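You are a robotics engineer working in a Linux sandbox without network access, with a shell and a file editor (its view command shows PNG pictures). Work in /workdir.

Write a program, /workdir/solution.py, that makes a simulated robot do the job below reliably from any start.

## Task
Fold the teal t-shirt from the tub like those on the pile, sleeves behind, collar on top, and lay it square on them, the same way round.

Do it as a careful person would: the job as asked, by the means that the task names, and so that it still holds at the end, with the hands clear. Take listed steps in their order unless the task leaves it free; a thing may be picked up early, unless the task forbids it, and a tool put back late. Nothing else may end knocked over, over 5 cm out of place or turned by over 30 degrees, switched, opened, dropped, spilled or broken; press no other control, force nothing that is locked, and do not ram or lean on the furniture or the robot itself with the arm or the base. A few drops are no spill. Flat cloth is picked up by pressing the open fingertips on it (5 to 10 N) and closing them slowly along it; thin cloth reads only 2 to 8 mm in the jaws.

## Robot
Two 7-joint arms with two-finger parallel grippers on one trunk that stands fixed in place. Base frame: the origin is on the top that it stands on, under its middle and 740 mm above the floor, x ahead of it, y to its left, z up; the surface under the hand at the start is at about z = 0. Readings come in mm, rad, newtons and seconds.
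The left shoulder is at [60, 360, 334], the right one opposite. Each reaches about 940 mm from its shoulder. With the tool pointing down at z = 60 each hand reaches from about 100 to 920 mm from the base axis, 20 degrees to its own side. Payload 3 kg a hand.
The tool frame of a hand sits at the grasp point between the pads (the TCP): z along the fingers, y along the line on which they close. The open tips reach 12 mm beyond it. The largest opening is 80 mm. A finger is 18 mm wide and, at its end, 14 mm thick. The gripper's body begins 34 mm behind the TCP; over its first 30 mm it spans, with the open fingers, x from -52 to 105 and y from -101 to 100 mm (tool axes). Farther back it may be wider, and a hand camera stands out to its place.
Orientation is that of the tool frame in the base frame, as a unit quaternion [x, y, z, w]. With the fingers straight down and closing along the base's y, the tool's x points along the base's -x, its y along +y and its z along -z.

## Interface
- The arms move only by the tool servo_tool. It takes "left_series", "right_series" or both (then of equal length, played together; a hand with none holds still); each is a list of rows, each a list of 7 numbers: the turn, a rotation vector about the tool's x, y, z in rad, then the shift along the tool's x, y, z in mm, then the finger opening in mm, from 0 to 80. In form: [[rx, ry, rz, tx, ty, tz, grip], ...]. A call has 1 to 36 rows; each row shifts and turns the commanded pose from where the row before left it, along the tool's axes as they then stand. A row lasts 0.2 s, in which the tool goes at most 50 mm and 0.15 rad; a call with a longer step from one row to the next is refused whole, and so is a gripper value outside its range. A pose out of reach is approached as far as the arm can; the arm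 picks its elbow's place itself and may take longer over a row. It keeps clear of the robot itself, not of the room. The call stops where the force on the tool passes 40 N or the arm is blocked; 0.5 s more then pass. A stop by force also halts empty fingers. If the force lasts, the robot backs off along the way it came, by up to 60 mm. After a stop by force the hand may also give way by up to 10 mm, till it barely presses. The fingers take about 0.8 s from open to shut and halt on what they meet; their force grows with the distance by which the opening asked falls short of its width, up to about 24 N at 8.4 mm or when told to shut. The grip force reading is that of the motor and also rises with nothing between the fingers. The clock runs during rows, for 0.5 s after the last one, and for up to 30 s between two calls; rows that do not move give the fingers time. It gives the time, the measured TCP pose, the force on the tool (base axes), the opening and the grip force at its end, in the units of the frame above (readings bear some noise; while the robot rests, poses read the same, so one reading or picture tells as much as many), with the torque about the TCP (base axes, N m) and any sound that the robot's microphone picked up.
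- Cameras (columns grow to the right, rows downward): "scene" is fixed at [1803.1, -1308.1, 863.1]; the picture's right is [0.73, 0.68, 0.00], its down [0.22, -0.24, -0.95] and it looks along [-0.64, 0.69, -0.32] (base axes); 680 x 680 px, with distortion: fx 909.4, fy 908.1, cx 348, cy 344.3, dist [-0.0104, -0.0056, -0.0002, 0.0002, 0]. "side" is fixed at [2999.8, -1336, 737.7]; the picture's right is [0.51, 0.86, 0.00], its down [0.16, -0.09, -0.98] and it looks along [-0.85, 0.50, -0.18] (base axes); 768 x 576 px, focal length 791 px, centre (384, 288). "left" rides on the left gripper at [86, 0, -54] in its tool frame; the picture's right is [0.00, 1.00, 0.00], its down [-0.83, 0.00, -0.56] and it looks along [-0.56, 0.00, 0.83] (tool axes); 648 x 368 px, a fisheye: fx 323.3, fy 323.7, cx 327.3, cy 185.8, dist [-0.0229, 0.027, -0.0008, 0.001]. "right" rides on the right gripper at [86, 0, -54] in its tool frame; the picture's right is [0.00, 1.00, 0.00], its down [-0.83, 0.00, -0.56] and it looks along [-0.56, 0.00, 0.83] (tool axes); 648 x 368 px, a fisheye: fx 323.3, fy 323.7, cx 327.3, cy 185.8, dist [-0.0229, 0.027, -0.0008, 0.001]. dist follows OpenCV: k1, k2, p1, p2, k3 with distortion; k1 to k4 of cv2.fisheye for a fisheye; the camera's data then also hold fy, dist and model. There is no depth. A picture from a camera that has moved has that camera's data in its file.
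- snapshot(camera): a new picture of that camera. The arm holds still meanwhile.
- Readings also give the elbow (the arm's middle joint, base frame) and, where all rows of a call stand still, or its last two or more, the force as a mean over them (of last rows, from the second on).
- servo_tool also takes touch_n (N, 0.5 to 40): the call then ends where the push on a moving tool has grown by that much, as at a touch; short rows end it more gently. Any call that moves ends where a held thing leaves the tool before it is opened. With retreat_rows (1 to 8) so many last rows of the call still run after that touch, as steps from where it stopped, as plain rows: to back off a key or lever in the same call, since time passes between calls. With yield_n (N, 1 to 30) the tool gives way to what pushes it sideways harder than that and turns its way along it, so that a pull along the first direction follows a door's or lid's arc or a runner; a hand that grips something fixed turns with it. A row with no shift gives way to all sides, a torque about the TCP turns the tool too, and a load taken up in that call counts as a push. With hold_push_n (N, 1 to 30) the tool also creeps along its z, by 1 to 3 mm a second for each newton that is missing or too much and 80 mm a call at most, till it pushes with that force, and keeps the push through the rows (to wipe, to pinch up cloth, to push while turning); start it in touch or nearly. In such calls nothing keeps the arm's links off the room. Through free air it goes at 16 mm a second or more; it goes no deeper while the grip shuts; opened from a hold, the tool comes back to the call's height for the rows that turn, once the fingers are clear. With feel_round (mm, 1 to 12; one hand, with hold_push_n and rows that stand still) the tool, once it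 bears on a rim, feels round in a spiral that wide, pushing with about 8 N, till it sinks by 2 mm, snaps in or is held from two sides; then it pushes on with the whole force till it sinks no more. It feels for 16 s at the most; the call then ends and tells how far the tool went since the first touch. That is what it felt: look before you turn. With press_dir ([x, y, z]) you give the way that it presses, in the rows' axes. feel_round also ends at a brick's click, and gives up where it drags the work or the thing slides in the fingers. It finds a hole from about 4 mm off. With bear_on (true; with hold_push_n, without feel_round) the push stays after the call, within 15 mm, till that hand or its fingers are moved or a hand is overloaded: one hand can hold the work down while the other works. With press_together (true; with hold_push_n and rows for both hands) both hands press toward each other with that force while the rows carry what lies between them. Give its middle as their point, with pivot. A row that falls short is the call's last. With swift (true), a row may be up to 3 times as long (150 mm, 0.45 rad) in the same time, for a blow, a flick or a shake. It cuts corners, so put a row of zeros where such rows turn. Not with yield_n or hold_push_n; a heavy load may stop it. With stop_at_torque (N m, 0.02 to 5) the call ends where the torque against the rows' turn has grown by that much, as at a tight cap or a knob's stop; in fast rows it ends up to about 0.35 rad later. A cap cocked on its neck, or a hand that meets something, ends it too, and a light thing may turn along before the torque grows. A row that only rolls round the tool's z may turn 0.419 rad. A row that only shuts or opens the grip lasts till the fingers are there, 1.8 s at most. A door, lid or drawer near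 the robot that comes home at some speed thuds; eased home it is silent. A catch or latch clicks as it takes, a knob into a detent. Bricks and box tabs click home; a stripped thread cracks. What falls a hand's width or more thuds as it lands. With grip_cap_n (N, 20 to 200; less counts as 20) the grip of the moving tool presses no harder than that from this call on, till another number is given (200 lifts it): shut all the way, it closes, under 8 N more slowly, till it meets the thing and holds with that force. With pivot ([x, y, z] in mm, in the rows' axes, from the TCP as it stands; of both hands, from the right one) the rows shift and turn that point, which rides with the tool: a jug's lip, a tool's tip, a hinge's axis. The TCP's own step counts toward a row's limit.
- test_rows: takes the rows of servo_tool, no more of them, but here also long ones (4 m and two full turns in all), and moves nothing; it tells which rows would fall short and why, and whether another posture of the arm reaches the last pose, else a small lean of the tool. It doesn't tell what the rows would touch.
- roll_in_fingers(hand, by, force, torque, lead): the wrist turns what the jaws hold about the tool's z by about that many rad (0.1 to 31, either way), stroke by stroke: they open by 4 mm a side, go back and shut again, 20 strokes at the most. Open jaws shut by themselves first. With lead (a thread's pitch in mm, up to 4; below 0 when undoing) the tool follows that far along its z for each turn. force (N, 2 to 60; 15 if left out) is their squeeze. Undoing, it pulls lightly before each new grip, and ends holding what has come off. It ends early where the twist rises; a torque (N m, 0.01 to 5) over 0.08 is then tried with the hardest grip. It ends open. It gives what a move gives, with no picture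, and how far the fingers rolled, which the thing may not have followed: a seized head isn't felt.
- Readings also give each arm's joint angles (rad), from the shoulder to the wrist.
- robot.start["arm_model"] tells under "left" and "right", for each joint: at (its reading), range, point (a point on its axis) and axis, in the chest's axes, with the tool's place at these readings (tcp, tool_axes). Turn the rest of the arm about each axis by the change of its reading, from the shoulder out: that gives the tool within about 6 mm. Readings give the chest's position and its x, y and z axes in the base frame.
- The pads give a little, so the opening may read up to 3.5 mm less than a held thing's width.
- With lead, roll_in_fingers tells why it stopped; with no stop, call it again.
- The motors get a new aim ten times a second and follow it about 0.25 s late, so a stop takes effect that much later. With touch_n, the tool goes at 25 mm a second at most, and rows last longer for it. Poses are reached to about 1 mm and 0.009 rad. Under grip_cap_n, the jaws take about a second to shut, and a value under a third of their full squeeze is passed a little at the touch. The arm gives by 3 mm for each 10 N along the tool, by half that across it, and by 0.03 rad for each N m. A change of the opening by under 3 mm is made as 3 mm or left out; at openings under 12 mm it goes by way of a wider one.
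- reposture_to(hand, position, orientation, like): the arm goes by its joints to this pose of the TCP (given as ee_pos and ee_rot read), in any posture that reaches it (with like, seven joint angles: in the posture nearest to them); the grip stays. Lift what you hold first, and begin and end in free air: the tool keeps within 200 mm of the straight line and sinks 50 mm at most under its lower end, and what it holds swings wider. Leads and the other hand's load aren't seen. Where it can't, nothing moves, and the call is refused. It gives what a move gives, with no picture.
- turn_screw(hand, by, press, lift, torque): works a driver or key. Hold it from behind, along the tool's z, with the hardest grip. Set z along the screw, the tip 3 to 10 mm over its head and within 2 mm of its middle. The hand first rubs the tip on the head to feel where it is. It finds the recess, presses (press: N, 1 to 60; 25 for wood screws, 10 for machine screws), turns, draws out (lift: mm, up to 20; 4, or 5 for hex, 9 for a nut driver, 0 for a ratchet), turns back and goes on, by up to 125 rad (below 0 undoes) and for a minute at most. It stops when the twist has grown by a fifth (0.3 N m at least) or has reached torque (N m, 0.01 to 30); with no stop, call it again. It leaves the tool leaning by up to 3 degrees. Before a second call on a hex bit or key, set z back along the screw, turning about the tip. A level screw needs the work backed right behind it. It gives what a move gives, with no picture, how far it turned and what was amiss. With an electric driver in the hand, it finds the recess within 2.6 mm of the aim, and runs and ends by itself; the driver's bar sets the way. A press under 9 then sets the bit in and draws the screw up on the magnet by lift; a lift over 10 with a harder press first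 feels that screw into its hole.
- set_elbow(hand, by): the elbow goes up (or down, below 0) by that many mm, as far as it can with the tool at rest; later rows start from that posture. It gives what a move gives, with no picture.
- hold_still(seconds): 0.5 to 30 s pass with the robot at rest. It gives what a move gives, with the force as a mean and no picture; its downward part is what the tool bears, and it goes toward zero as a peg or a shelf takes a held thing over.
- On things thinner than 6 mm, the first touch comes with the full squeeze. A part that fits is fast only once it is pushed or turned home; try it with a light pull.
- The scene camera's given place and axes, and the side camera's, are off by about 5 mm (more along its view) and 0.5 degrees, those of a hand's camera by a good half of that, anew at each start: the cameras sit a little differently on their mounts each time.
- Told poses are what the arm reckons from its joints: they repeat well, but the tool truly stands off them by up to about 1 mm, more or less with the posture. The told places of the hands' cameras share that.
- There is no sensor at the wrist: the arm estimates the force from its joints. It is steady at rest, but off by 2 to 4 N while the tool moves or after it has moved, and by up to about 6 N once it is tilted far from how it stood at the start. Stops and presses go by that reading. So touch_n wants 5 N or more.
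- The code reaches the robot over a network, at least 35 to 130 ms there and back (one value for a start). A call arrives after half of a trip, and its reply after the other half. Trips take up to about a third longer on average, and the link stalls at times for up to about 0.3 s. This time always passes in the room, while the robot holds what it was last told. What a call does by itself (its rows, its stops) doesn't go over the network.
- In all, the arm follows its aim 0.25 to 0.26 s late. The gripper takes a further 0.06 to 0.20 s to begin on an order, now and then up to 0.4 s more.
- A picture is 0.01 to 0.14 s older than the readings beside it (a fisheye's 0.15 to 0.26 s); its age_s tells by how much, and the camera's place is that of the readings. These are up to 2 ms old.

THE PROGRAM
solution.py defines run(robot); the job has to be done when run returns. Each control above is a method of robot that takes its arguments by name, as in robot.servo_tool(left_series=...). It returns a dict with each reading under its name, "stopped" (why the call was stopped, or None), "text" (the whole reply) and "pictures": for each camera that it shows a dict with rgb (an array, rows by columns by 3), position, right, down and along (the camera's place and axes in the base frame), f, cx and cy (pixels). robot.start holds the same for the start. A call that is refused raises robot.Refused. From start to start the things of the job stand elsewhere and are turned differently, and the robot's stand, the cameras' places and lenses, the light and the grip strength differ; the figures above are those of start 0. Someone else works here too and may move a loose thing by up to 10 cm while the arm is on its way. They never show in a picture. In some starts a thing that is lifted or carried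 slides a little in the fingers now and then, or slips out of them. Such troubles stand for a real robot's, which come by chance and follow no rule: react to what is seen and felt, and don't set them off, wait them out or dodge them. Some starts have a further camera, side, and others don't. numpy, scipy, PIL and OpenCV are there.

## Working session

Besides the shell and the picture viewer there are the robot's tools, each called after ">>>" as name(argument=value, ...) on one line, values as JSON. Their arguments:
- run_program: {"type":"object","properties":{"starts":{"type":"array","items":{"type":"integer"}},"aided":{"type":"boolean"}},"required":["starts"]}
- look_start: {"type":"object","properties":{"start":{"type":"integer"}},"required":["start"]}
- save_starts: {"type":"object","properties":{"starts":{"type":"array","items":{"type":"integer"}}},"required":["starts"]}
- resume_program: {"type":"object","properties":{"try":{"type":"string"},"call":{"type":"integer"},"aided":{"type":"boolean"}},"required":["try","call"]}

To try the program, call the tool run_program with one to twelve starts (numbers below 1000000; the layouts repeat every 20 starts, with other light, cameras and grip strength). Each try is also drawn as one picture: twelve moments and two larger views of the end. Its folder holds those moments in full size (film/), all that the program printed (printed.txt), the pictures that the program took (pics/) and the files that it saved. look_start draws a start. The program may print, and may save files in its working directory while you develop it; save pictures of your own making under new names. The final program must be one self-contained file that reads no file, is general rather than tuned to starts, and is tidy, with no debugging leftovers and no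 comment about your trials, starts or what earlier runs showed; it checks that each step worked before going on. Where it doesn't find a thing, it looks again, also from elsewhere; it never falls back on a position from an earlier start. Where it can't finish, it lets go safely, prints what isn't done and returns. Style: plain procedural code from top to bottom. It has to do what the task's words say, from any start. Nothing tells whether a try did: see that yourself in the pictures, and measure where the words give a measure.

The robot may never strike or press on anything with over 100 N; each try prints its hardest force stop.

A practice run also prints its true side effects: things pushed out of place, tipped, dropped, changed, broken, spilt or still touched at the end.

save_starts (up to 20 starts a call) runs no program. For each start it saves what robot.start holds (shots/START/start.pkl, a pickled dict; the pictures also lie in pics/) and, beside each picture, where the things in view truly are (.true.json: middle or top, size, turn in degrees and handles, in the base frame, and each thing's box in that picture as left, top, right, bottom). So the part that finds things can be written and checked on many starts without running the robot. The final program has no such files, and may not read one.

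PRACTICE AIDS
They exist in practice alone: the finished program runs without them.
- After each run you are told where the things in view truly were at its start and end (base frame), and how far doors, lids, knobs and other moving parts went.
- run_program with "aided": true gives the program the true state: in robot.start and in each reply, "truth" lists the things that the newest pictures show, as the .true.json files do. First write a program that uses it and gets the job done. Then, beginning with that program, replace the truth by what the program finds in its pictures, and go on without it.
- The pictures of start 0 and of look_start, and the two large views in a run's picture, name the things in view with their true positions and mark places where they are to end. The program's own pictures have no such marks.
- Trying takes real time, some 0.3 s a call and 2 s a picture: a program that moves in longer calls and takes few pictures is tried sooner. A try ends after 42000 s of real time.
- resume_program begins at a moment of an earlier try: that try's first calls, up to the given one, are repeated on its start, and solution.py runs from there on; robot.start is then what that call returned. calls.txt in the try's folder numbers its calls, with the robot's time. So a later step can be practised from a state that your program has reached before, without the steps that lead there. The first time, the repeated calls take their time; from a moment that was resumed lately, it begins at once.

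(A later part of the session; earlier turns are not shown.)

```bash
cd /workdir && sed -n 1,470p dev/final.py
```

```text
"""Folds the loose t-shirt like those on the pile and lays it on them.

The shirt is lifted by its cuffs and laid out, flung flat by its hem, and folded under along both sides.
The strip is then lifted by its middle, so that it hangs doubled, and laid on the pile.
Lengths are in mm and angles in degrees. A frame is an origin and the direction from hem to neck.
"""
from contextlib import suppress

import cv2
import numpy as np
from scipy import ndimage
from scipy.spatial.transform import Rotation as Rot

HANDS = ("left", "right")
SIDE = {"left": 1, "right": -1}
OTHER = {"left": "right", "right": "left"}
UP = np.array([0.0, 0, 1])
DOWN = Rot.from_quat([0, 1, 0, 0])

# The robot's shape: shoulders, upright posts (place, radius), links, and balls that enclose an arm.
SHOULDER = {"left": np.array([60.0, 360, 334]), "right": np.array([60.0, -360, 334])}
POSTS = [(SHOULDER["left"][:2], 90), (SHOULDER["right"][:2], 90), (np.zeros(2), 65)]
UPPER_ARM, FOREARM, WRIST_NEAR, WRIST_FAR = 326.6, 392.8, 255, 700
BALL_RADII = np.array([80, 80, 80, 68, 32, 32, 57, 88, 52, 52, 43, 43, 34.0])

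# The gripper's shape, in tool axes.
CAMERA_AT = np.array([86.0, 0, -54])
HAND_BALLS = np.array([[0, 60, -70], [0, -60, -70], [80, 0, -55.0]])
BODY = np.array([[x, y, -34.0] for x in (-52, 0, 45) for y in (-100, -50, 0, 50, 100)]
                + [[x, y, z] for x, z in ((75, -34.0), (105, -34.0), (105, -64.0)) for y in (-30, 0, 30)])
BACK = np.array([[-52.0, y, z] for y in (-100, -50, 0, 50, 100) for z in (-34, -80, -125)])

# Pictures are turned into maps of the table on this grid.
CELL = 2.0
GRID = np.stack(np.meshgrid(np.arange(80, 860, CELL), np.arange(-760, 860, CELL), indexing="ij"), -1)

# The flat shirt's outline as (distance from the hem, distance from the midline).
TOP_EDGE = [(406, 0), (408, 25), (419, 46), (401, 70), (372, 145), (345, 190)]
HALF_OUTLINE = TOP_EDGE + [(255, 185), (240, 165), (0, 160)]
OUTLINE = np.array(HALF_OUTLINE + [(u, -v) for u, v in HALF_OUTLINE[:0:-1]], float)
SLEEVE_REACH = 238
HEAP_AREA, PRINT_AREA = 55000, 2500
TUB_HEIGHT = 72

# The hands' path for the fling, one point a row: (distance short of its end, height).
FLING = [(209, 454), (241, 439), (96, 435), (30, 404), (111, 464), (247, 414),
         (300, 410), (244, 402), (169, 278), (108, 144), (54, 95), (0, 45)]

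# Distances from the midline at which the cloth is pinched. The second side fold ends up wider than the first.
HEM_LANE, SHOULDER_LANE, STRIP_LANE = 74, {1: 81, -1: 73}, 44
OPENING, FOUR_LAYERS = 40, 4.6

# How far the hands lean apart to pinch the strip, and to carry it: leaning further swings its folded sides inward.
PINCH_SPLAY, CARRY_SPLAY = 16, 24

MARGINS, MOST_STRAIN = (25, 55, 85, 120), 25
MOST_JUT, MOST_EXCESS = 22, 30
PILE_EYE = 520
MOST_ROUNDS, LAST_RESTART, LAST_ROUND = 10, 420, 680

state = {}


class Trouble(Exception):
    """A step did not work."""


class NoRoom(Trouble):
    """The arms can't make a move."""


# ---------------------------------------------------------------- geometry

def unit(v):
    return np.asarray(v, float) / (np.linalg.norm(v, axis=-1, keepdims=True) + 1e-9)


def across(v):
    """The direction a quarter turn to the left of v."""
    return np.array([-v[1], v[0]])


def heading(v):
    return np.degrees(np.arctan2(v[1], v[0]))


def direction(angle):
    return np.array([np.cos(np.radians(angle)), np.sin(np.radians(angle))])


def local(points, frame):
    """Table points as (distance along the frame, distance to its right)."""
    origin, axis = frame
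    return np.stack([(points - origin) @ axis, (origin - points) @ across(axis)], -1)


def world(u, v, frame):
    origin, axis = frame
    return origin + u * axis - v * across(axis)


def upright(yaw):
    """Fingers down, closing along heading yaw + 90, with the camera at heading yaw + 180."""
    return Rot.from_euler("z", yaw, degrees=True) * DOWN


def pitched(yaw, pitch):
    """Upright, with the fingertips swung toward the camera's side."""
    return upright(yaw) * Rot.from_euler("y", pitch, degrees=True)


def yaw_of(hand, rot):
    """The yaw of an orientation without its lean, within half a turn of the hand's usual one."""
    quat = (rot * DOWN.inv()).as_quat()
    usual = -70 * SIDE[hand]
    return (np.degrees(2 * np.arctan2(quat[2], quat[3])) - usual + 180) % 360 - 180 + usual


def between(hand, first, last, count):
    """count + 1 orientations from first to last, turning the way round that the wrist allows."""
    yaws = [yaw_of(hand, rot) for rot in (first, last)]
    tilts = [(rot * upright(yaw).inv()).as_rotvec() for rot, yaw in zip((first, last), yaws)]
    return Rot.from_rotvec(np.linspace(*tilts, count + 1)) * upright(np.linspace(*yaws, count + 1)[:, None])


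# ---------------------------------------------------------------- postures

def arm_balls(hand, pos, rots):
    """For each orientation, the centres of the balls round the arm and the distance from shoulder to wrist."""
    axes = rots.as_matrix().reshape(-1, 3, 3)
    axis = axes[:, :, 2]
    shoulder, top = SHOULDER[hand], pos - 207 * axis
    inward = unit(shoulder - top - ((shoulder - top) * axis).sum(1, keepdims=True) * axis)
    wrist = top + 88 * inward
    span = np.linalg.norm(wrist - shoulder, axis=1, keepdims=True)
    ahead = (wrist - shoulder) / span
    foot = np.minimum((span ** 2 + UPPER_ARM ** 2 - FOREARM ** 2) / (2 * span), UPPER_ARM)
    height = np.sqrt(np.maximum(UPPER_ARM ** 2 - foot ** 2, 0))
    elbow = shoulder + foot * ahead + height * unit(UP - ahead[:, 2:] * ahead)
    balls = [shoulder + (elbow - shoulder) * t for t in (0, 0.5, 1)]
    balls += [elbow + (wrist - elbow) * t + bulge * np.cross(axis, inward)
              for t, bulge in ((0.3, 0), (0.6, 70), (0.8, 70), (1, 70), (1, 0))]
    balls += [top + d * axis for d in (-30, 50)] + [pos + axes @ centre for centre in HAND_BALLS]
    return np.stack(balls, 1), span[:, 0]


def strain(pos, rots, span):
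    """How far each orientation is from being easy to reach and clear of the table and the things on it."""
    cost = np.maximum(WRIST_NEAR - span, 0) + 2 * np.maximum(span - WRIST_FAR, 0)
    points = pos + np.einsum("nij,kj->nki", rots.as_matrix().reshape(-1, 3, 3), BODY)
    cost += 3 * np.maximum(16 - points[..., 2], 0).max(1)
    for low, high, top in state["boxes"].values():
        depth = np.minimum((points[..., :2] - low).min(-1), (high - points[..., :2]).min(-1))
        cost += 3 * np.maximum(np.minimum(depth + 15, top + 10 - points[..., 2]), 0).max(1)
    for post, radius in POSTS:
        cost += 3 * np.maximum(radius + 10 - np.linalg.norm(points[..., :2] - post, axis=-1), 0).max(1)
    return cost


def crowding(pos, rots, balls, other_pos, other_rot, other_balls, margin):
    """How far each of one arm's orientations is from being clear of the other arm."""
    gaps = np.linalg.norm(balls[:, :, None] - other_balls, axis=-1) - BALL_RADII[:, None] - BALL_RADII
    depth = margin - gaps.min((1, 2))
    mine, other = rots.as_matrix().reshape(-1, 3, 3), other_rot.as_matrix().reshape(-1, 3, 3)
    for shift, a, b in ((pos - other_pos, mine, other), (other_pos - pos, other, mine)):
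        points = (shift + BACK @ a.transpose(0, 2, 1)) @ b
        inside = np.minimum(points - [-56, -102, -130], [105, 102, -20] - points).min(-1)
        depth = np.maximum(depth, 5 * inside.max(1))
    return np.maximum(depth, 0)


def lean(places, margin=MARGINS[0], level=False, splay=0):
    """The least leaning orientations that suit {hand: (position, yaw or fixed orientation)}, and their strain.

    margin is the room to leave between the arms; level keeps both fingertips equally high;
    splay is a wished lean toward the camera's side."""
    steps = np.arange(-48, 49, 4.0)
    pitch, roll = (a.ravel() for a in np.meshgrid(steps, [0.0] if level else steps[2:-2]))
    tilts = Rot.from_rotvec(np.c_[roll, pitch, 0 * roll], degrees=True)
    leaning = (0.02 if splay else 0.01) * (pitch + splay) ** 2 + 0.01 * roll ** 2
    arms, costs = {}, {}
    for hand in HANDS:
        pos, aim = np.asarray(places[hand][0], float), places[hand][1]
        fixed = isinstance(aim, Rot)
        rots = Rot.concatenate([aim]) if fixed else upright(aim) * tilts
        balls, span = arm_balls(hand, pos, rots)
        arms[hand] = (pos, rots, balls)
        costs[hand] = np.zeros(1) if fixed else leaning + strain(pos, rots, span)
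    best = {hand: int(costs[hand].argmin()) for hand in HANDS}
    for hand, weight in (("left", 0.15), ("right", 1), ("left", 1), ("right", 1)):
        (pos, rots, balls), chosen = arms[OTHER[hand]], best[OTHER[hand]]
        crowds = crowding(*arms[hand], pos, rots[chosen], balls[chosen], margin)
        best[hand] = int((costs[hand] + weight * crowds).argmin())
        crowd = crowds[best[hand]]
        if not crowd and weight == 1:
            break
    return {h: arms[h][1][best[h]] for h in HANDS}, crowd + sum(costs[h][best[h]] for h in HANDS)


# ---------------------------------------------------------------- moving

def note(reply):
    """Keeps the robot's readings and each hand's pose."""
    state["reply"] = reply
    for hand in HANDS:
        state[hand] = (np.array(reply[hand + "_ee_pos"], float), Rot.from_quat(reply[hand + "_ee_rot"]))
    return reply


def at(hand):
    return state[hand][0]


def width(hand):
    return state["reply"][hand + "_grip_width"]


def holding(hand):
    return state["grip"][hand] == 0 and 1 < width(hand) < 22


def rows_of(hand, track):
    """The rows that lead the hand through a list of (position, orientation, opening)."""
    rows, (pos, rot) = [], state[hand]
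    for to_pos, to_rot, grip in track:
        turn, shift = (rot.inv() * to_rot).as_rotvec(), rot.inv().apply(to_pos - pos)
        rows.append([*turn.tolist(), *shift.tolist(), float(grip)])
        pos, rot = to_pos, to_rot
    return rows


def send(tracks, **options):
    """Plays the hands' tracks to their end or to an awaited touch; returns False if the arms block each other."""
    rows = {hand: rows_of(hand, track) for hand, track in tracks.items()}
    state["grip"].update({hand: track[-1][2] for hand, track in tracks.items()})
    for i in range(0, max(map(len, rows.values())), 36):
        reply = note(state["robot"].servo_tool(**{h + "_series": rows[h][i:i + 36] for h in rows}, **options))
        if "near the other arm" in (reply["stopped"] or ""):
            return False
        if reply["stopped"] and "touch_n" in options:
            break
        if reply["stopped"]:
            raise Trouble("a move " + reply["stopped"])
        if any("out of reach" in key for key in reply):
            raise Trouble("a move fell short")
    return True


def tracks_of(legs, margin):
    """Each leg maps hands to (position, yaw or orientation, opening); None or nothing keeps a value.

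    A leg may also give the longest "step" of a row, its least number of "rows", "level" and "splay"."""
    now = {h: (*state[h], state["grip"][h]) for h in HANDS}
    tracks = {h: [] for h in HANDS if any(h in leg for leg in legs)}
    for leg in legs:
        goal, count, step = {}, leg.get("rows", 1), leg.get("step", 47)
        for h in HANDS:
            pos, aim, grip = (*leg.get(h, ()), None, None, None)[:3]
            if aim is None:
                aim = now[h][1] if pos is None else yaw_of(h, now[h][1])
            goal[h] = [now[h][0] if pos is None else np.array(pos, float), aim, now[h][2] if grip is None else grip]
        for h, rot in lean(goal, margin, leg.get("level", False), leg.get("splay", 0))[0].items():
            goal[h][1] = rot
        for h in tracks:
            rots = between(h, now[h][1], goal[h][1], 12)
            turn = 12 * (rots[:-1].inv() * rots[1:]).magnitude().max()
            count = max(count, np.linalg.norm(goal[h][0] - now[h][0]) / step, turn / (0.42 if step > 50 else 0.14))
        count = int(np.ceil(count))
        for h in tracks:
            rots, line = between(h, now[h][1], goal[h][1], count), np.linspace(now[h][0], goal[h][0], count + 1)
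            tracks[h] += [(line[k], rots[k], goal[h][2]) for k in range(1, count + 1)]
        now = goal
    return tracks


def in_reach(tracks):
    samples = {h: track[::-((len(track) + 35) // 36)][::-1] for h, track in tracks.items()}
    reply = state["robot"].test_rows(**{h + "_series": rows_of(h, track) for h, track in samples.items()})
    return not any("fall short" in key for key in reply)


def go(*legs, **options):
    """Moves along the legs, with the arms leaning further apart if need be."""
    for margin in MARGINS:
        tracks = tracks_of(legs, margin)
        if in_reach(tracks) and send(tracks, **options):
            return
    raise NoRoom("a move was out of the arms' reach")


def carry(*legs, **options):
    go(*legs, **options)
    if not all(map(holding, HANDS)):
        raise Trouble("the shirt slipped out of the fingers")


def set_fingers(opening, hands=HANDS):
    send({h: [(*state[h], opening)] for h in hands})


def parked(hand):
    return {hand: ([380, 480 * SIDE[hand], 420], -90 * SIDE[hand], 80)}


def raised(by, hands=HANDS):
    return {h: (at(h) + by * UP,) for h in hands}


def pair(centre, z, half, line=90, step=47):
    """A leg that sets the hands side by side, cameras outward; line is the heading from the right to the left."""
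    return {h: ([*(centre + SIDE[h] * half * direction(line)), z], line - 90 - 90 * SIDE[h])
            for h in HANDS} | {"step": step}


def pair_of(left, right):
    """The centre, half span and line of two hands' places."""
    left, right = left[:2], right[:2]
    return (left + right) / 2, np.linalg.norm(left - right) / 2, (heading(left - right) + 90) % 360 - 90


def follow(end, way, path, half, line, step=35):
    """Legs for both hands along (distance short of the end, height) points."""
    return [pair(end - way * short, z, half, line, step) for short, z in path]


def untangle():
    """Legs that lift the hands off the table and bring them side by side."""
    legs = [{h: ([*at(h)[:2], max(at(h)[2], 130)],) for h in HANDS}] if min(at(h)[2] for h in HANDS) < 125 else []
    centre, _, line = pair_of(at("left"), at("right"))
    if abs(line - 90) > 45:
        legs += [pair(centre, 260, 230, 45 + line / 2), pair(np.array([430, centre[1] / 2]), 330, 280)]
    return legs


# ---------------------------------------------------------------- seeing

def picture_from(eye, hand="right", park=True):
    """A picture that looks down from eye; park first takes the other hand out of the view."""
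    rot = pitched(180, 24)
    leg = {hand: (np.asarray(eye, float) - rot.apply(CAMERA_AT), rot, 80)}
    go(*(untangle() + [leg | parked(OTHER[hand])] if park else [leg]), {"rows": 2})
    return state["robot"].snapshot(camera=hand)["pictures"][hand]


def top_view(pic, z):
    """A hand camera's picture as a map of the level z, and where that map isn't hidden by the fingers."""
    rays = np.dstack([GRID, np.full(GRID.shape[:2], z)]) - pic["position"]
    x, y, depth = (rays @ np.asarray(pic[axis], float) for axis in ("right", "down", "along"))
    radius = np.hypot(x, y) + 1e-9
    angle = np.arctan2(radius, depth)
    scale = angle * np.polyval([*pic["dist"][3::-1], 1], angle ** 2) / radius
    pixels = np.dstack([pic["cx"] + pic["f"] * x * scale, pic["cy"] + pic["fy"] * y * scale]).astype(np.float32)
    clear = np.full(pic["rgb"].shape[:2], 255, np.uint8)
    clear[255:, :235] = clear[255:, 420:] = 0
    view = cv2.remap(pic["rgb"], pixels, None, cv2.INTER_LINEAR).astype(np.float32)
    return view, cv2.remap(clear, pixels, None, cv2.INTER_NEAREST) > 0


def teal(view):
    red, green, blue = np.moveaxis(cv2.GaussianBlur(view, (0, 0), 0.8), -1, 0)
    return ((green - red) / (red + green + blue + 15) > 0.05) & (blue < 1.3 * green)


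def area(mask):
    return mask.sum() * CELL ** 2


def middle_of(mask):
    return GRID[mask].mean(0)


def bounds(mask):
    return GRID[mask].min(0), GRID[mask].max(0)


def patches(mask, least):
    """The mask's filled patches of more than that area, largest first."""
    labels, _ = ndimage.label(ndimage.binary_opening(ndimage.binary_fill_holes(
        ndimage.binary_closing(mask, iterations=2))))
    areas = np.bincount(labels.ravel())[1:] * CELL ** 2
    return [labels == i + 1 for i in np.argsort(-areas) if areas[i] > least]


def hull_of(mask):
    corners = cv2.convexHull(np.argwhere(mask)[:, ::-1].astype(np.int32))
    return cv2.fillConvexPoly(np.zeros(mask.shape, np.uint8), corners, 1) > 0


def squareness(mask):
    """The share of its enclosing rectangle that a patch's hull fills."""
    size = cv2.minAreaRect(GRID[mask].astype(np.float32))[1]
    return area(hull_of(mask)) / ((size[0] + CELL) * (size[1] + CELL))


def extreme(mask, way):
    points = GRID[mask]
    reach = points @ unit(way)
    return points[reach > reach.max() - 2].mean(0)


def outer(points, u, side):
    """How far the cloth reaches to one side of its frame's axis, at the distance u along it."""
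    return (points[abs(points[:, 0] - u) < 8, 1] * side).max(initial=0)


def find_things(pic):
    """The patches of the mat, the tub and the pile, or None if one of them or the loose shirt isn't seen."""
    view, valid = top_view(pic, 0.0)
    x, y = np.moveaxis(GRID, -1, 0)
    smooth = cv2.GaussianBlur(view, (0, 0), 1.5) + 4
    table = np.median(smooth[valid & (x < 300) & (abs(y) < 450)], axis=0)
    red, _, blue = np.moveaxis(smooth / table, -1, 0)
    mats = patches(valid & (red < 0.72 * blue) & (red < 0.9), 100000)
    shirts = sorted(patches(teal(view) & valid, 15000), key=squareness)
    if not mats or len(shirts) != 2 or squareness(shirts[1]) < 0.88:
        return None
    mat = mats[0] & (mats[0].sum(1, keepdims=True) * CELL > 200) & (mats[0].sum(0) * CELL > 200)
    if not mat.any():
        return None
    pile, (low, high) = hull_of(shirts[1]), bounds(mat)
    white = valid & (x > low[0] - 30) & (x < high[0]) & ~pile & (blue > 1.3) & (red > 0.9)
    tubs = patches(ndimage.binary_opening(white, iterations=2), 25000)
    if not tubs:
        return None
    return mat, min(tubs, key=lambda tub: np.linalg.norm(middle_of(tub) - middle_of(mat))), pile


def pile_middle():
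    low, high, _ = state["boxes"]["pile"]
    return (low + high) / 2


def shirt_in(pic, z=4.0):
    """The loose shirt's patch. Also keeps track of the pile, and of how much of the shirt's print shows."""
    view, valid = top_view(pic, z)
    cloth = teal(view) & valid
    for patch in map(hull_of, patches(cloth, 15000)):
        like_pile = abs(area(patch) / state["pile area"] - 1) < 0.15 and squareness(patch) > 0.88
        if like_pile and np.linalg.norm(middle_of(patch) - pile_middle()) < 130:
            state["boxes"]["pile"] = (*bounds(patch), state["top"])
    low, high, _ = state["boxes"]["pile"]
    on_pile = ((GRID > low - 22) & (GRID < high + 8)).all(-1)
    shirts = patches(cloth & ~on_pile & (GRID[..., 0] < state["edge"] + 40), 12000)
    if not shirts:
        return None
    state["print"] = area(shirts[0] & ~cloth)
    return shirts[0]


def look(height=700, z=4.0):
    """The loose shirt's patch, seen from above the mat or else from beside that place."""
    x, y = state["centre"]
    for eye in ([x, min(y, 100), height], [x - 60, y - 120, 700], [x - 60, y + 60, 660]):
        shirt = shirt_in(picture_from(eye), z)
        if shirt is not None:
            return shirt
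    raise Trouble("the shirt isn't in view")


def look_at_pile(z, aside=0):
    """The patch of the pile with whatever lies on it, and the patch of red print on top, seen from above."""
    for shift in ([20, aside], [-30, aside + 60]):
        view, valid = top_view(picture_from([*(pile_middle() + shift), PILE_EYE]), z)
        near = [p for p in patches(teal(view) & valid, 15000) if np.linalg.norm(middle_of(p) - pile_middle()) < 130]
        if near:
            mark = ndimage.binary_erosion(hull_of(near[0]), iterations=6) & (view[..., 0] > 1.6 * view[..., 1])
            if area(mark) > 300:
                return near[0], mark
    raise Trouble("the pile's top isn't in view")
```

```bash
cd /workdir && sed -n 470,930p dev/final.py
```

```text
def fit_shirt(mask):
    """The frame and the length of the flat outline that covers the patch best, and how well it does (up to 1)."""
    small = np.pad(mask[::2, ::2].astype(np.float32) * 2 - 1, 85, constant_values=-1)
    best = (-np.inf,)
    for angle in range(0, 360, 3):
        axis = direction(angle)
        corners = np.array([world(u - 210, v, (np.zeros(2), axis)) for u, v in OUTLINE]) / (2 * CELL) + 85
        stamp = np.zeros((171, 171), np.float32)
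        cv2.fillPoly(stamp, [np.round(corners[:, ::-1] * 8).astype(np.int32)], 1, shift=3)
        _, score, _, (j, i) = cv2.minMaxLoc(cv2.matchTemplate(small, stamp, cv2.TM_CCORR))
        best = max(best, (score / stamp.sum(), tuple(GRID[2 * i, 2 * j] - 210 * axis), tuple(axis)))
    frame = (np.array(best[1]), np.array(best[2]))
    points = local(GRID[mask], frame)

    lanes = np.arange(-120, 121, 4)
    top = np.array([points[abs(points[:, 1] - v) < 2.5, 0].max(initial=0) for v in lanes])
    us, vs = np.array(TOP_EDGE).T
    shift = min(range(-30, 31, 2),
                key=lambda d: np.polyfit(lanes, top - np.interp(abs(lanes - d), vs, us), 1, full=True)[1].sum())
    neck = world(top[abs(lanes - shift) < 60].max(), shift, frame)

    band = points[points[:, 0] < points[:, 0].min() + 90]
    hem = world(np.percentile(points[abs(points[:, 1]) < 100, 0], 0.5) - 2, band[:, 1].mean(), frame)
    return (hem, unit(neck - hem)), np.linalg.norm(neck - hem), best[0]


# ---------------------------------------------------------------- taking hold

def clearance(points):
    """How far the points are from the table's far edge, the robot, the tub and the pile."""
    gaps = [state["edge"] + 40 - points[..., 0]]
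    gaps += [np.linalg.norm(points - post, axis=-1) - radius for post, radius in POSTS]
    gaps += [np.maximum(low - points, points - high).max(-1) for low, high, _ in state["boxes"].values()]
    return np.min(gaps, 0)


def spot(mask, wish, closing):
    """The place nearest to the wished one at which the hand has room and both open fingers rest on the cloth."""
    depth = cv2.distanceTransform(mask.astype(np.uint8), cv2.DIST_L2, 5) * CELL
    points = GRID[mask]
    cells = [(points + way * closing * (OPENING / 2 + 1) - GRID[0, 0]) / CELL for way in (1, -1)]
    under = np.min([ndimage.map_coordinates(depth, cell.T, order=1) for cell in cells], 0)
    cost = np.linalg.norm(points - wish, axis=1) + 4 * np.maximum(6 - under, 0)
    if not state["on pile"]:
        cost += 10 * np.maximum(30 - clearance(points), 0)
    return points[cost.argmin()]


def pinch(spots, *approach, opening=OPENING, push=7, splay=0, height=120):
    """Presses the open fingers on the cloth at {hand: (place, yaw)} and shuts them; tells whether all hold it."""
    floor = state["top"] + 6 if state["on pile"] else 0
    above, near, on = ({h: ([*xy, floor + z], yaw, opening) for h, (xy, yaw) in spots.items()} | {"splay": splay}
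                       for z in (height, 46, 18))
    go(*approach, above, near | {"level": True}, on | {"level": True, "rows": 2})
    grips = [opening] * (8 if state["on pile"] else 4) + [0]
    send({h: [(*state[h], grip) for grip in grips] for h in spots}, hold_push_n=push, grip_cap_n=20)
    if all(map(holding, spots)):
        return True
    set_fingers(opening, spots)
    go(above)
    return False


def pinch_pair(left, right, **options):
    centre, half, line = pair_of(left, right)
    approach = pair(centre, 260, 230, 45 + line / 2) if abs(line - 90) > 45 else pair(centre, 280, max(half, 140), line)
    return pinch({"left": (left, line - 180), "right": (right, line)}, approach, **options)


def tip_grasp(hand, tip, outward, inset):
    """The strain, place and yaw of the easiest pinch that sweeps a tip's cloth outward against the other finger."""
    choices = [(np.inf, tuple(tip), -90 * SIDE[hand])]
    for swing in (-36, -24, -12, 0, 12):
        xy = tip - inset * direction(outward + swing)
        for yaw in outward + swing + np.arange(-450, 451, 180):
            wrist_turn = yaw - heading(xy - SHOULDER[hand][:2]) + 45 * SIDE[hand]
            if abs(wrist_turn) < 145 and abs(yaw + 70 * SIDE[hand]) < 170:
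                cost = lean({hand: ([*xy, 15], yaw), OTHER[hand]: state[OTHER[hand]]}, level=True)[1]
                choices.append((cost + 0.2 * abs(swing) + 0.03 * abs(yaw + 90 * SIDE[hand]), tuple(xy), yaw))
    return min(choices)


def take_by_cuffs(mask):
    """Takes the tips at the ends of the heap's longest extent: the far one with the right hand, then the near one.

    Where the right hand can't get at the far tip, the left first draws it to that side."""
    axis = max(range(5, 71, 2), key=lambda angle: np.ptp(GRID[mask] @ direction(angle)))
    outward, inset = axis - 38, 5
    near, far = extreme(mask, -direction(axis - 5)), extreme(mask, direction(outward))
    aside = near + min(np.linalg.norm(far - near), 240) * direction(-15)
    aside[0] = min(aside[0], state["edge"] - 10)
    for _ in range(5):
        hand, (cost, *grasp) = "right", tip_grasp("right", far, outward, inset)
        if cost > 28:
            go({"right": ([430, -250, 400], 90)})
            hand, (cost, *grasp) = "left", tip_grasp("left", far, outward, inset)
        if not pinch({hand: grasp}):
            inset += 5
        elif hand == "right":
            go(raised(45, [hand]), {hand: ([*aside, 80], pitched(90, -35))})
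            break
        else:
            far, outward = aside - [0, 15], -30
            go(raised(45, [hand]), {hand: ([*aside, 80],)}, {hand: ([*far, 28],)})
            set_fingers(44, [hand])
        mask = look()
        gap = np.linalg.norm(GRID - far, axis=-1)
        far = extreme(mask & (gap < gap[mask].min() + 50), direction(outward))
    else:
        raise Trouble("the far sleeve couldn't be pinched")
    for inset in (5, 10, 16):
        mask = shirt_in(picture_from([max(near[0] + 20, 410), near[1] + 80, 600], "left", park=False))
        tip = near if mask is None else extreme(mask, -direction(axis - 25))
        if pinch({"left": tip_grasp("left", tip, axis + 167, inset)[1:]}):
            return
    raise Trouble("the near sleeve couldn't be pinched")


def take_by_end(mask, outward, leftward, depth=130, spread=0.7):
    """Pinches the corners of the end that lies outward, the left hand taking the one that lies leftward.

    They are sought within depth of that end; spread weighs how far out to the sides they lie."""
    for attempt in range(3):
        if attempt:
            mask = look_at_pile(state["top"])[0] if state["on pile"] else look()
        reach = GRID @ outward
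        end = mask & (reach > reach[mask].max() - depth)
        left, right = (extreme(end, outward + spread * SIDE[h] * leftward) for h in HANDS)
        line = unit(left - right)
        if np.linalg.norm(left - right) < 130:
            raise Trouble("the shirt's end lies bunched")
        if pinch_pair(spot(mask, left - 10 * line, across(line)), spot(mask, right + 10 * line, across(line))):
            return
    raise Trouble("the shirt's corners couldn't be pinched")


def let_go(way, opening, hands=HANDS):
    """Opens just enough to free a fold, and draws the fingers out of it."""
    set_fingers(opening, hands)
    go(*({h: (at(h) + [*(way * 10), 40] - state[h][1].apply(back * UP), state[h][1]) for h in hands}
         for back in (0, 75)))


def put_down():
    """Lays whatever the hands still hold on the mat, and opens them."""
    hands = [h for h in HANDS if holding(h)]
    idle = [h for h in HANDS if h not in hands]
    try:
        if idle:
            set_fingers(44, idle)
        if len(hands) == 1:
            go(raised(100, idle), parked(idle[0]))
        if hands:
            shift = state["centre"] - np.mean([at(h)[:2] for h in hands], 0)
            go(raised(100, hands), *({h: ([*(at(h)[:2] + shift + [dx, 0]), z],) for h in hands}
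                                     for dx, z in ((110, 340), (-30, 95))))
            state["on pile"] = False
    finally:
        set_fingers(44)


# ---------------------------------------------------------------- spreading the shirt out

def choose_lay(poses, footprint, ahead):
    """Where a lay should end, the way it should run (roughly the heading ahead) and the hands' line for it.

    poses lists (hand, distance short of the end, distance to the left, height) that should be easy to reach;
    footprint is the laid cloth's outline in the same terms."""
    x, y = np.moveaxis(GRID, -1, 0)
    ends = GRID[(abs(y - state["centre"][1]) < 130) & (x < state["edge"] + 20) & (GRID % 10 == 0).all(-1)]
    rim = np.concatenate([np.linspace(a, b, int(np.linalg.norm(b - a) / 50) + 1, endpoint=False)
                          for a, b in zip(footprint, np.roll(footprint, -1, 0))])
    best = (np.inf,)
    for turn in range(-30, 31, 5):
        way, left = direction(ahead + turn), direction(90 + turn)
        room = clearance(ends[:, None] - rim[:, :1] * way + rim[:, 1:] * left).min(1)
        cost = 0.02 * turn ** 2 + 0.04 * np.maximum(35 - room, 0) ** 2
        for hand, short, aside, z in poses:
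            xy = ends - short * way + aside * left
            span = np.hypot(np.linalg.norm(xy - SHOULDER[hand][:2], axis=1) - 88, z - 127)
            cost += 0.003 * (np.maximum(290 - span, 0) ** 2 + np.maximum(span - 660, 0) ** 2)
            cost += 0.005 * np.maximum(250 - np.linalg.norm(xy - SHOULDER[OTHER[hand]][:2], axis=1), 0) ** 2
        if ahead == 0:
            cost += 0.0005 * (ends[:, 0] - state["edge"]) ** 2
        best = min(best, (cost.min(), tuple(ends[cost.argmin()]), turn))
    _, end, turn = best
    return np.array(end), direction(ahead + turn), 90 + turn


def stretch(centre, z, least, most, line):
    """Lifts the shirt there and draws the hands apart till it is taut; returns a half span just short of that."""
    carry(raised(60), pair(centre, z, min(least, pair_of(at("left"), at("right"))[1]), line))
    carry(pair(centre, z, most, line, step=6), touch_n=5)
    return pair_of(at("left"), at("right"))[1] - 4


def shake_out():
    """Shakes the held shirt and lays it down toward the robot; returns the way in which its free end lies."""
    poses = [(h, short, aside * SIDE[h], z) for h in HANDS
             for short, aside, z in ((320, 200, 330), (0, 200, 95), (230, 125, 15))]
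    footprint = np.array([(-20, 215), (130, 195), (255, 195), (285, -110), (130, -170), (-20, -215)])
    end, way, line = choose_lay(poses, footprint, 180)
    half = stretch(end - 200 * way, 390, 160, 235, line)
    swings = [(200 + swing, 390) for swing in (80, 80, -50, -80, -80, 50, 80, 80, -50, -80, -80)]
    carry(*follow(end, way, swings, half, line, step=140), swift=True)
    carry(*follow(end, way, [(320, 330), (65, 98), (0, 95)], half, line, step=40))
    set_fingers(44)
    return -way


def take_by_hem(mask, outward, leftward):
    """Takes the hem; where the arms would have to cross for that, first lays it down turned by a quarter."""
    if leftward[1] < -0.3:
        take_by_end(mask, outward, -leftward)
        way = np.array([0, -1.0 if state["centre"][1] > 0 else 1.0])
        end = state["centre"] + [20, 0] + 130 * way
        half = stretch(end - 230 * way, 450, 120, 170, 180)
        carry(*follow(end, way, [(0, 60)], half, 180))
        set_fingers(44)
        mask, outward, leftward = look(), way, direction(0)
    take_by_end(mask, outward, leftward)


def fling():
    """Swings the shirt by its hem so that it lands flat, with its neck toward the robot."""
    poses = [(h, short, 145 * SIDE[h], z) for h in HANDS for short, z in ((300, 410), (30, 404), (0, 45))]
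    poses += [(h, short, 75 * SIDE[h] * side, 15) for h in HANDS for short, side in ((-10, 1), (340, -1))]
    end, way, line = choose_lay(poses, OUTLINE - [33, 0], 0)
    half = stretch(end - 150 * way, 450, 120, 170, line)

    # The lean changes evenly along the swing, so that each point of it takes exactly one row.
    far, near = (lean(leg)[0] for leg in follow(end, way, [(0, 45), (300, 410)], half, line))
    leans = {h: between(h, far[h], near[h], 300) for h in HANDS}
    legs = follow(end, way, FLING, half, line, step=149)
    carry(*(leg | {h: (leg[h][0], leans[h][short]) for h in HANDS} for leg, (short, _) in zip(legs, FLING)), swift=True)
    set_fingers(44)


def spread_out(mask, axis):
    """One go at laying the shirt flat and face up; axis runs from its hem to its neck, or is None if not known."""
    if axis is not None:
        take_by_hem(mask, -axis, across(axis) * (-1 if state["print"] > PRINT_AREA / 3 else 1))
    else:
        if area(mask) < HEAP_AREA:
            take_by_cuffs(mask)
        else:
            take_by_end(mask, direction(180), direction(90), depth=200, spread=1.5)
        outward = shake_out()
        take_by_hem(look(), outward, across(outward))
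    fling()


# ---------------------------------------------------------------- folding

def ready_to_fold(mask, frame, length):
    """Whether the shirt lies face up with its neck toward the robot, and no pleat shortens or narrows it."""
    chest = sum(outer(local(GRID[mask], frame), 200, side) for side in (1, -1))
    return length > 398 and chest > 310 and frame[1][0] < -0.85 and state["print"] > PRINT_AREA


def fold_under(mask, frame, length, side):
    """Lifts one side's fold line till the sleeve hangs free, and lays it back with the side and sleeve beneath."""
    points = local(GRID[mask], frame)
    hem = points[abs(points[:, 1] - side * HEM_LANE) < 24, 0].min(initial=np.inf)
    if abs(hem) > 40:
        raise Trouble("the hem doesn't lie straight")
    far, near = world(hem + 18, side * HEM_LANE, frame), world(length - 44, side * SHOULDER_LANE[side], frame)
    out = -side * across(frame[1])
    if not pinch_pair(*((far, near) if out[1] > 0 else (near, far))):
        return False
    centre, half, line = pair_of(at("left"), at("right"))
    high = SLEEVE_REACH - SHOULDER_LANE[side] + 28
    carry(*follow(centre, out, [(10, 35), (high - 22, high), (high - 16, high + 3)], half + 2, line), {"rows": 2},
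          *follow(centre, out, [(high - 22, high - 26), (15, 36), (0, 30)], half + 2, line, step=25))
    let_go(out, 26)
    return True


def fold_sides(mask, frame, length):
    """Folds both sides under; returns the strip's frame and length."""
    stations = np.arange(30, 370, 10)
    for side in (1, -1):
        if not fold_under(mask, frame, length, side) and not fold_under(look(), frame, length, side):
            raise Trouble("a side's fold line couldn't be pinched")
        mask = look(700 if side > 0 else 560, 8.0)
        points = local(GRID[mask], frame)
        edge = np.array([outer(points, u, side) for u in stations])
        if edge.min() < 55 or edge.max() > 115:
            raise Trouble("a side didn't fold straight")
    slope, offset = np.polyfit(stations, [(outer(points, u, 1) - outer(points, u, -1)) / 2 for u in stations], 1)
    origin = world(0, offset, frame)
    frame = (origin, unit(world(100, offset + 100 * slope, frame) - origin))
    return frame, local(GRID[mask], frame)[:, 0].max()


def measure_pile():
    """The pile's frame, from its middle toward its collar, and its length and width."""
    patch, mark = look_at_pile(state["top"] - 8)
    centre, _, angle = cv2.minAreaRect(GRID[patch].astype(np.float32))
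    sides = [direction(angle + turn) for turn in (0, 90, 180, 270)]
    frame = (np.array(centre), max(sides, key=lambda way: way @ (centre - middle_of(mark))))
    state["boxes"]["pile"] = (*bounds(patch), state["top"])
    return frame, np.ptp(local(GRID[patch], frame), axis=0) + 1


def take_strip(frame, u):
    """Pinches the strip at the distance u from its hem; a hand that lacks room or reads too thin tries further out."""
    options = {"opening": 44, "splay": PINCH_SPLAY}
    for lane, push in ((STRIP_LANE, 8), (STRIP_LANE + 2, 9), (STRIP_LANE + 4, 10), (STRIP_LANE + 8, 10)):
        with suppress(NoRoom):
            if pinch_pair(*(world(u, SIDE[h] * lane, frame) for h in HANDS), push=push, **options):
                break
    else:
        raise Trouble("the folded strip couldn't be pinched")
    for hand in HANDS:
        for further in (5, 10):
            if not holding(hand) or width(hand) < FOUR_LAYERS:
                set_fingers(44, [hand])
                place = world(u, SIDE[hand] * (lane + further), frame)
                with suppress(NoRoom):
                    pinch({hand: (place, yaw_of(hand, state[hand][1]))}, push=10, height=50, **options)
        if not holding(hand):
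            raise Trouble("the fingers missed the folded strip")


def lay_on_pile(strip, length, pile, size):
    """Lifts the strip so that it hangs doubled, and lays it on the pile.

    Where the left arm can't reach that far, it lets go short of the place and the right hand draws the shirt on,
    along the line from the shirt's middle to its grip, so that the shirt doesn't turn."""
    hang, top, way = size[0] - 6, state["top"], -pile[1]
    take_strip(strip, length - hang - 10)
    centre, half, line = pair_of(at("left"), at("right"))
    place = world(21 - size[0] / 2, local(centre, strip)[1], pile)
    draw = unit(place - half * across(way) - pile[0])

    # The hanging ends first brush the pile's near edge, so that they trail flat.
    high = top + hang + 24
    path = [(hang + 25, high), (hang + 25, high - 20), (hang - 15, high - 36), (15, top + 36), (0, top + 31)]
    for short in range(0, 150, 10):
        over, *down = follow(place - short * draw, way, path, half + 1, heading(way) + 90, 42)
        aloft = (pair(centre, high, half + 1, line), over, {"rows": 3}, *down[:2])
        legs = [leg | {"splay": CARRY_SPLAY} for leg in aloft] + [leg | {"splay": PINCH_SPLAY} for leg in down[2:]]
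        easy = lean(legs[-1], splay=PINCH_SPLAY)[1] < MOST_STRAIN
        if easy and any(in_reach(tracks_of(legs, margin)) for margin in MARGINS):
            break
    else:
        raise Trouble("the pile is out of the left arm's reach")
    carry(*legs)
    state["on pile"] = True
    if short:
        let_go(way, 32, ["left"])
        go({"right": (at("right") + [*(short * draw), 3], state["right"][1]), "step": 12})
    let_go(way, 32, ["right"] if short else HANDS)
    go(pair(pile[0] + [-40, 100], 300, 140))


def check_stack(pile, size):
    """Checks that the folded shirt lies within the pile's edges, with its print at the far end like theirs."""
    patch, mark = look_at_pile(state["top"] + 10)
    points = local(GRID[patch], pile)
    jut, excess = (abs(points).max(0) - size / 2).max(), (np.ptp(points, axis=0) - size).max()
    if jut > MOST_JUT or excess > MOST_EXCESS:
        raise Trouble(f"the folded shirt juts out over the pile by {jut:.0f} mm")
    if local(GRID[mark], pile)[:, 0].max() > -30:
        raise Trouble("the folded shirt doesn't cover the pile")


def fold_and_stack(mask, frame, length):
    strip, length = fold_sides(mask, frame, length)
    pile, size = measure_pile()
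    if pile[1][0] > -0.7:
        raise Trouble("the pile's collar doesn't face the robot")
    lay_on_pile(strip, length, pile, size)
    check_stack(pile, size)


# ---------------------------------------------------------------- the job

def survey():
    """Finds the mat, the tub and the pile."""
    for eye in ([480, 90, 700], [430, 180, 700], [530, -120, 700]):
        things = find_things(picture_from(eye))
        if things:
            break
    else:
        raise Trouble("the shirt, the tub, the mat and the pile weren't all found")
    mat, tub, pile = things
    (low, high), mat_corner = bounds(tub), bounds(mat)[1]

    # The tub's near wall may lie in shade and be missing from its patch.
    low[1] = np.clip(mat_corner[1] + 18, low[1] - 40, low[1] - 10)
    state["boxes"]["tub"] = (low, high, TUB_HEIGHT)
    state["edge"] = mat_corner[0]
    state["centre"] = np.array([state["edge"] - 190, (low[1] + bounds(pile)[1][1]) / 2])

    # The pile's height follows from how far its print, which lies a little below its top, shifts between two views.
    state["boxes"]["pile"] = (*bounds(pile), 0)
    views = [(middle_of(look_at_pile(0, aside)[1])[1], at("right")[1]) for aside in (200, -20)]
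    shift, baseline = np.subtract(*views)
    state["top"] = PILE_EYE * shift / (shift - baseline) + 3
    state["boxes"]["pile"] = (*bounds(pile), state["top"])
    state["pile area"] = area(pile)


def take_off_pile():
    take_by_end(look_at_pile(state["top"])[0], direction(180), direction(90), depth=90, spread=1.5)
    state["on pile"] = False
    shake_out()


def work():
    """Spreads, folds and stacks the shirt, starting over where a step fails; returns what is left undone."""
    undone, by_hem = "the shirt isn't folded", False
    for _ in range(MOST_ROUNDS):
        if state["reply"]["time_s"] > (LAST_RESTART if state["on pile"] else LAST_ROUND):
            break
        try:
            if state["on pile"]:
                take_off_pile()
            mask = look()
            frame, length, fit = fit_shirt(mask)
            if fit > 0.82 and ready_to_fold(mask, frame, length):
                fold_and_stack(mask, frame, length)
                return None
            undone = "the shirt didn't come to lie flat, so it isn't folded"

            # A rough outline doesn't tell which end is which; a fling leaves the neck toward the robot.
            by_hem = fit > 0.9 or (fit > 0.55 and not by_hem)
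            spread_out(mask, (frame[1] if fit > 0.82 else direction(180)) if by_hem else None)
        except Trouble as trouble:
            undone = f"the shirt isn't folded neatly on the pile: {trouble}"
            print("A step failed:", trouble)
            put_down()
    return undone


def run(robot):
    state.update({"robot": robot, "boxes": {}, "grip": dict.fromkeys(HANDS, 80), "on pile": False})
    note(robot.start)
    try:
        survey()
        undone = work()
    except (Trouble, robot.Refused) as trouble:
        undone = f"the shirt isn't folded neatly on the pile: {trouble}"
    try:
        set_fingers(60)
        go(*untangle(), parked("left") | parked("right"))
    except (Trouble, robot.Refused) as trouble:
        print("The hands couldn't be withdrawn:", trouble)
    print(f"Not done: {undone}" if undone else "The shirt is folded and lies on the pile.")
```

```bash
cd /workdir && cp dev/final.py solution.py && python3 - <<'E'
import ast,re
src=open('solution.py').read()
t=ast.parse(src)
names=[]
for n in t.body:
    if isinstance(n,(ast.FunctionDef,ast.ClassDef)): names.append(n.name)
    elif isinstance(n,ast.Assign):
        for x in n.targets:
            names+= [e.id for e in ast.walk(x) if isinstance(e,ast.Name)]
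    elif isinstance(n,(ast.Import,ast.ImportFrom)):
        names+=[a.asname or a.name for a in n.names]
for n in names:
    if len(re.findall(r'\b'+n+r'\b',src))<2: print('unused',n)
print(max(map(len,src.splitlines())))
E
cp dev/final.py dev/final_031.py
```

```text
120
```

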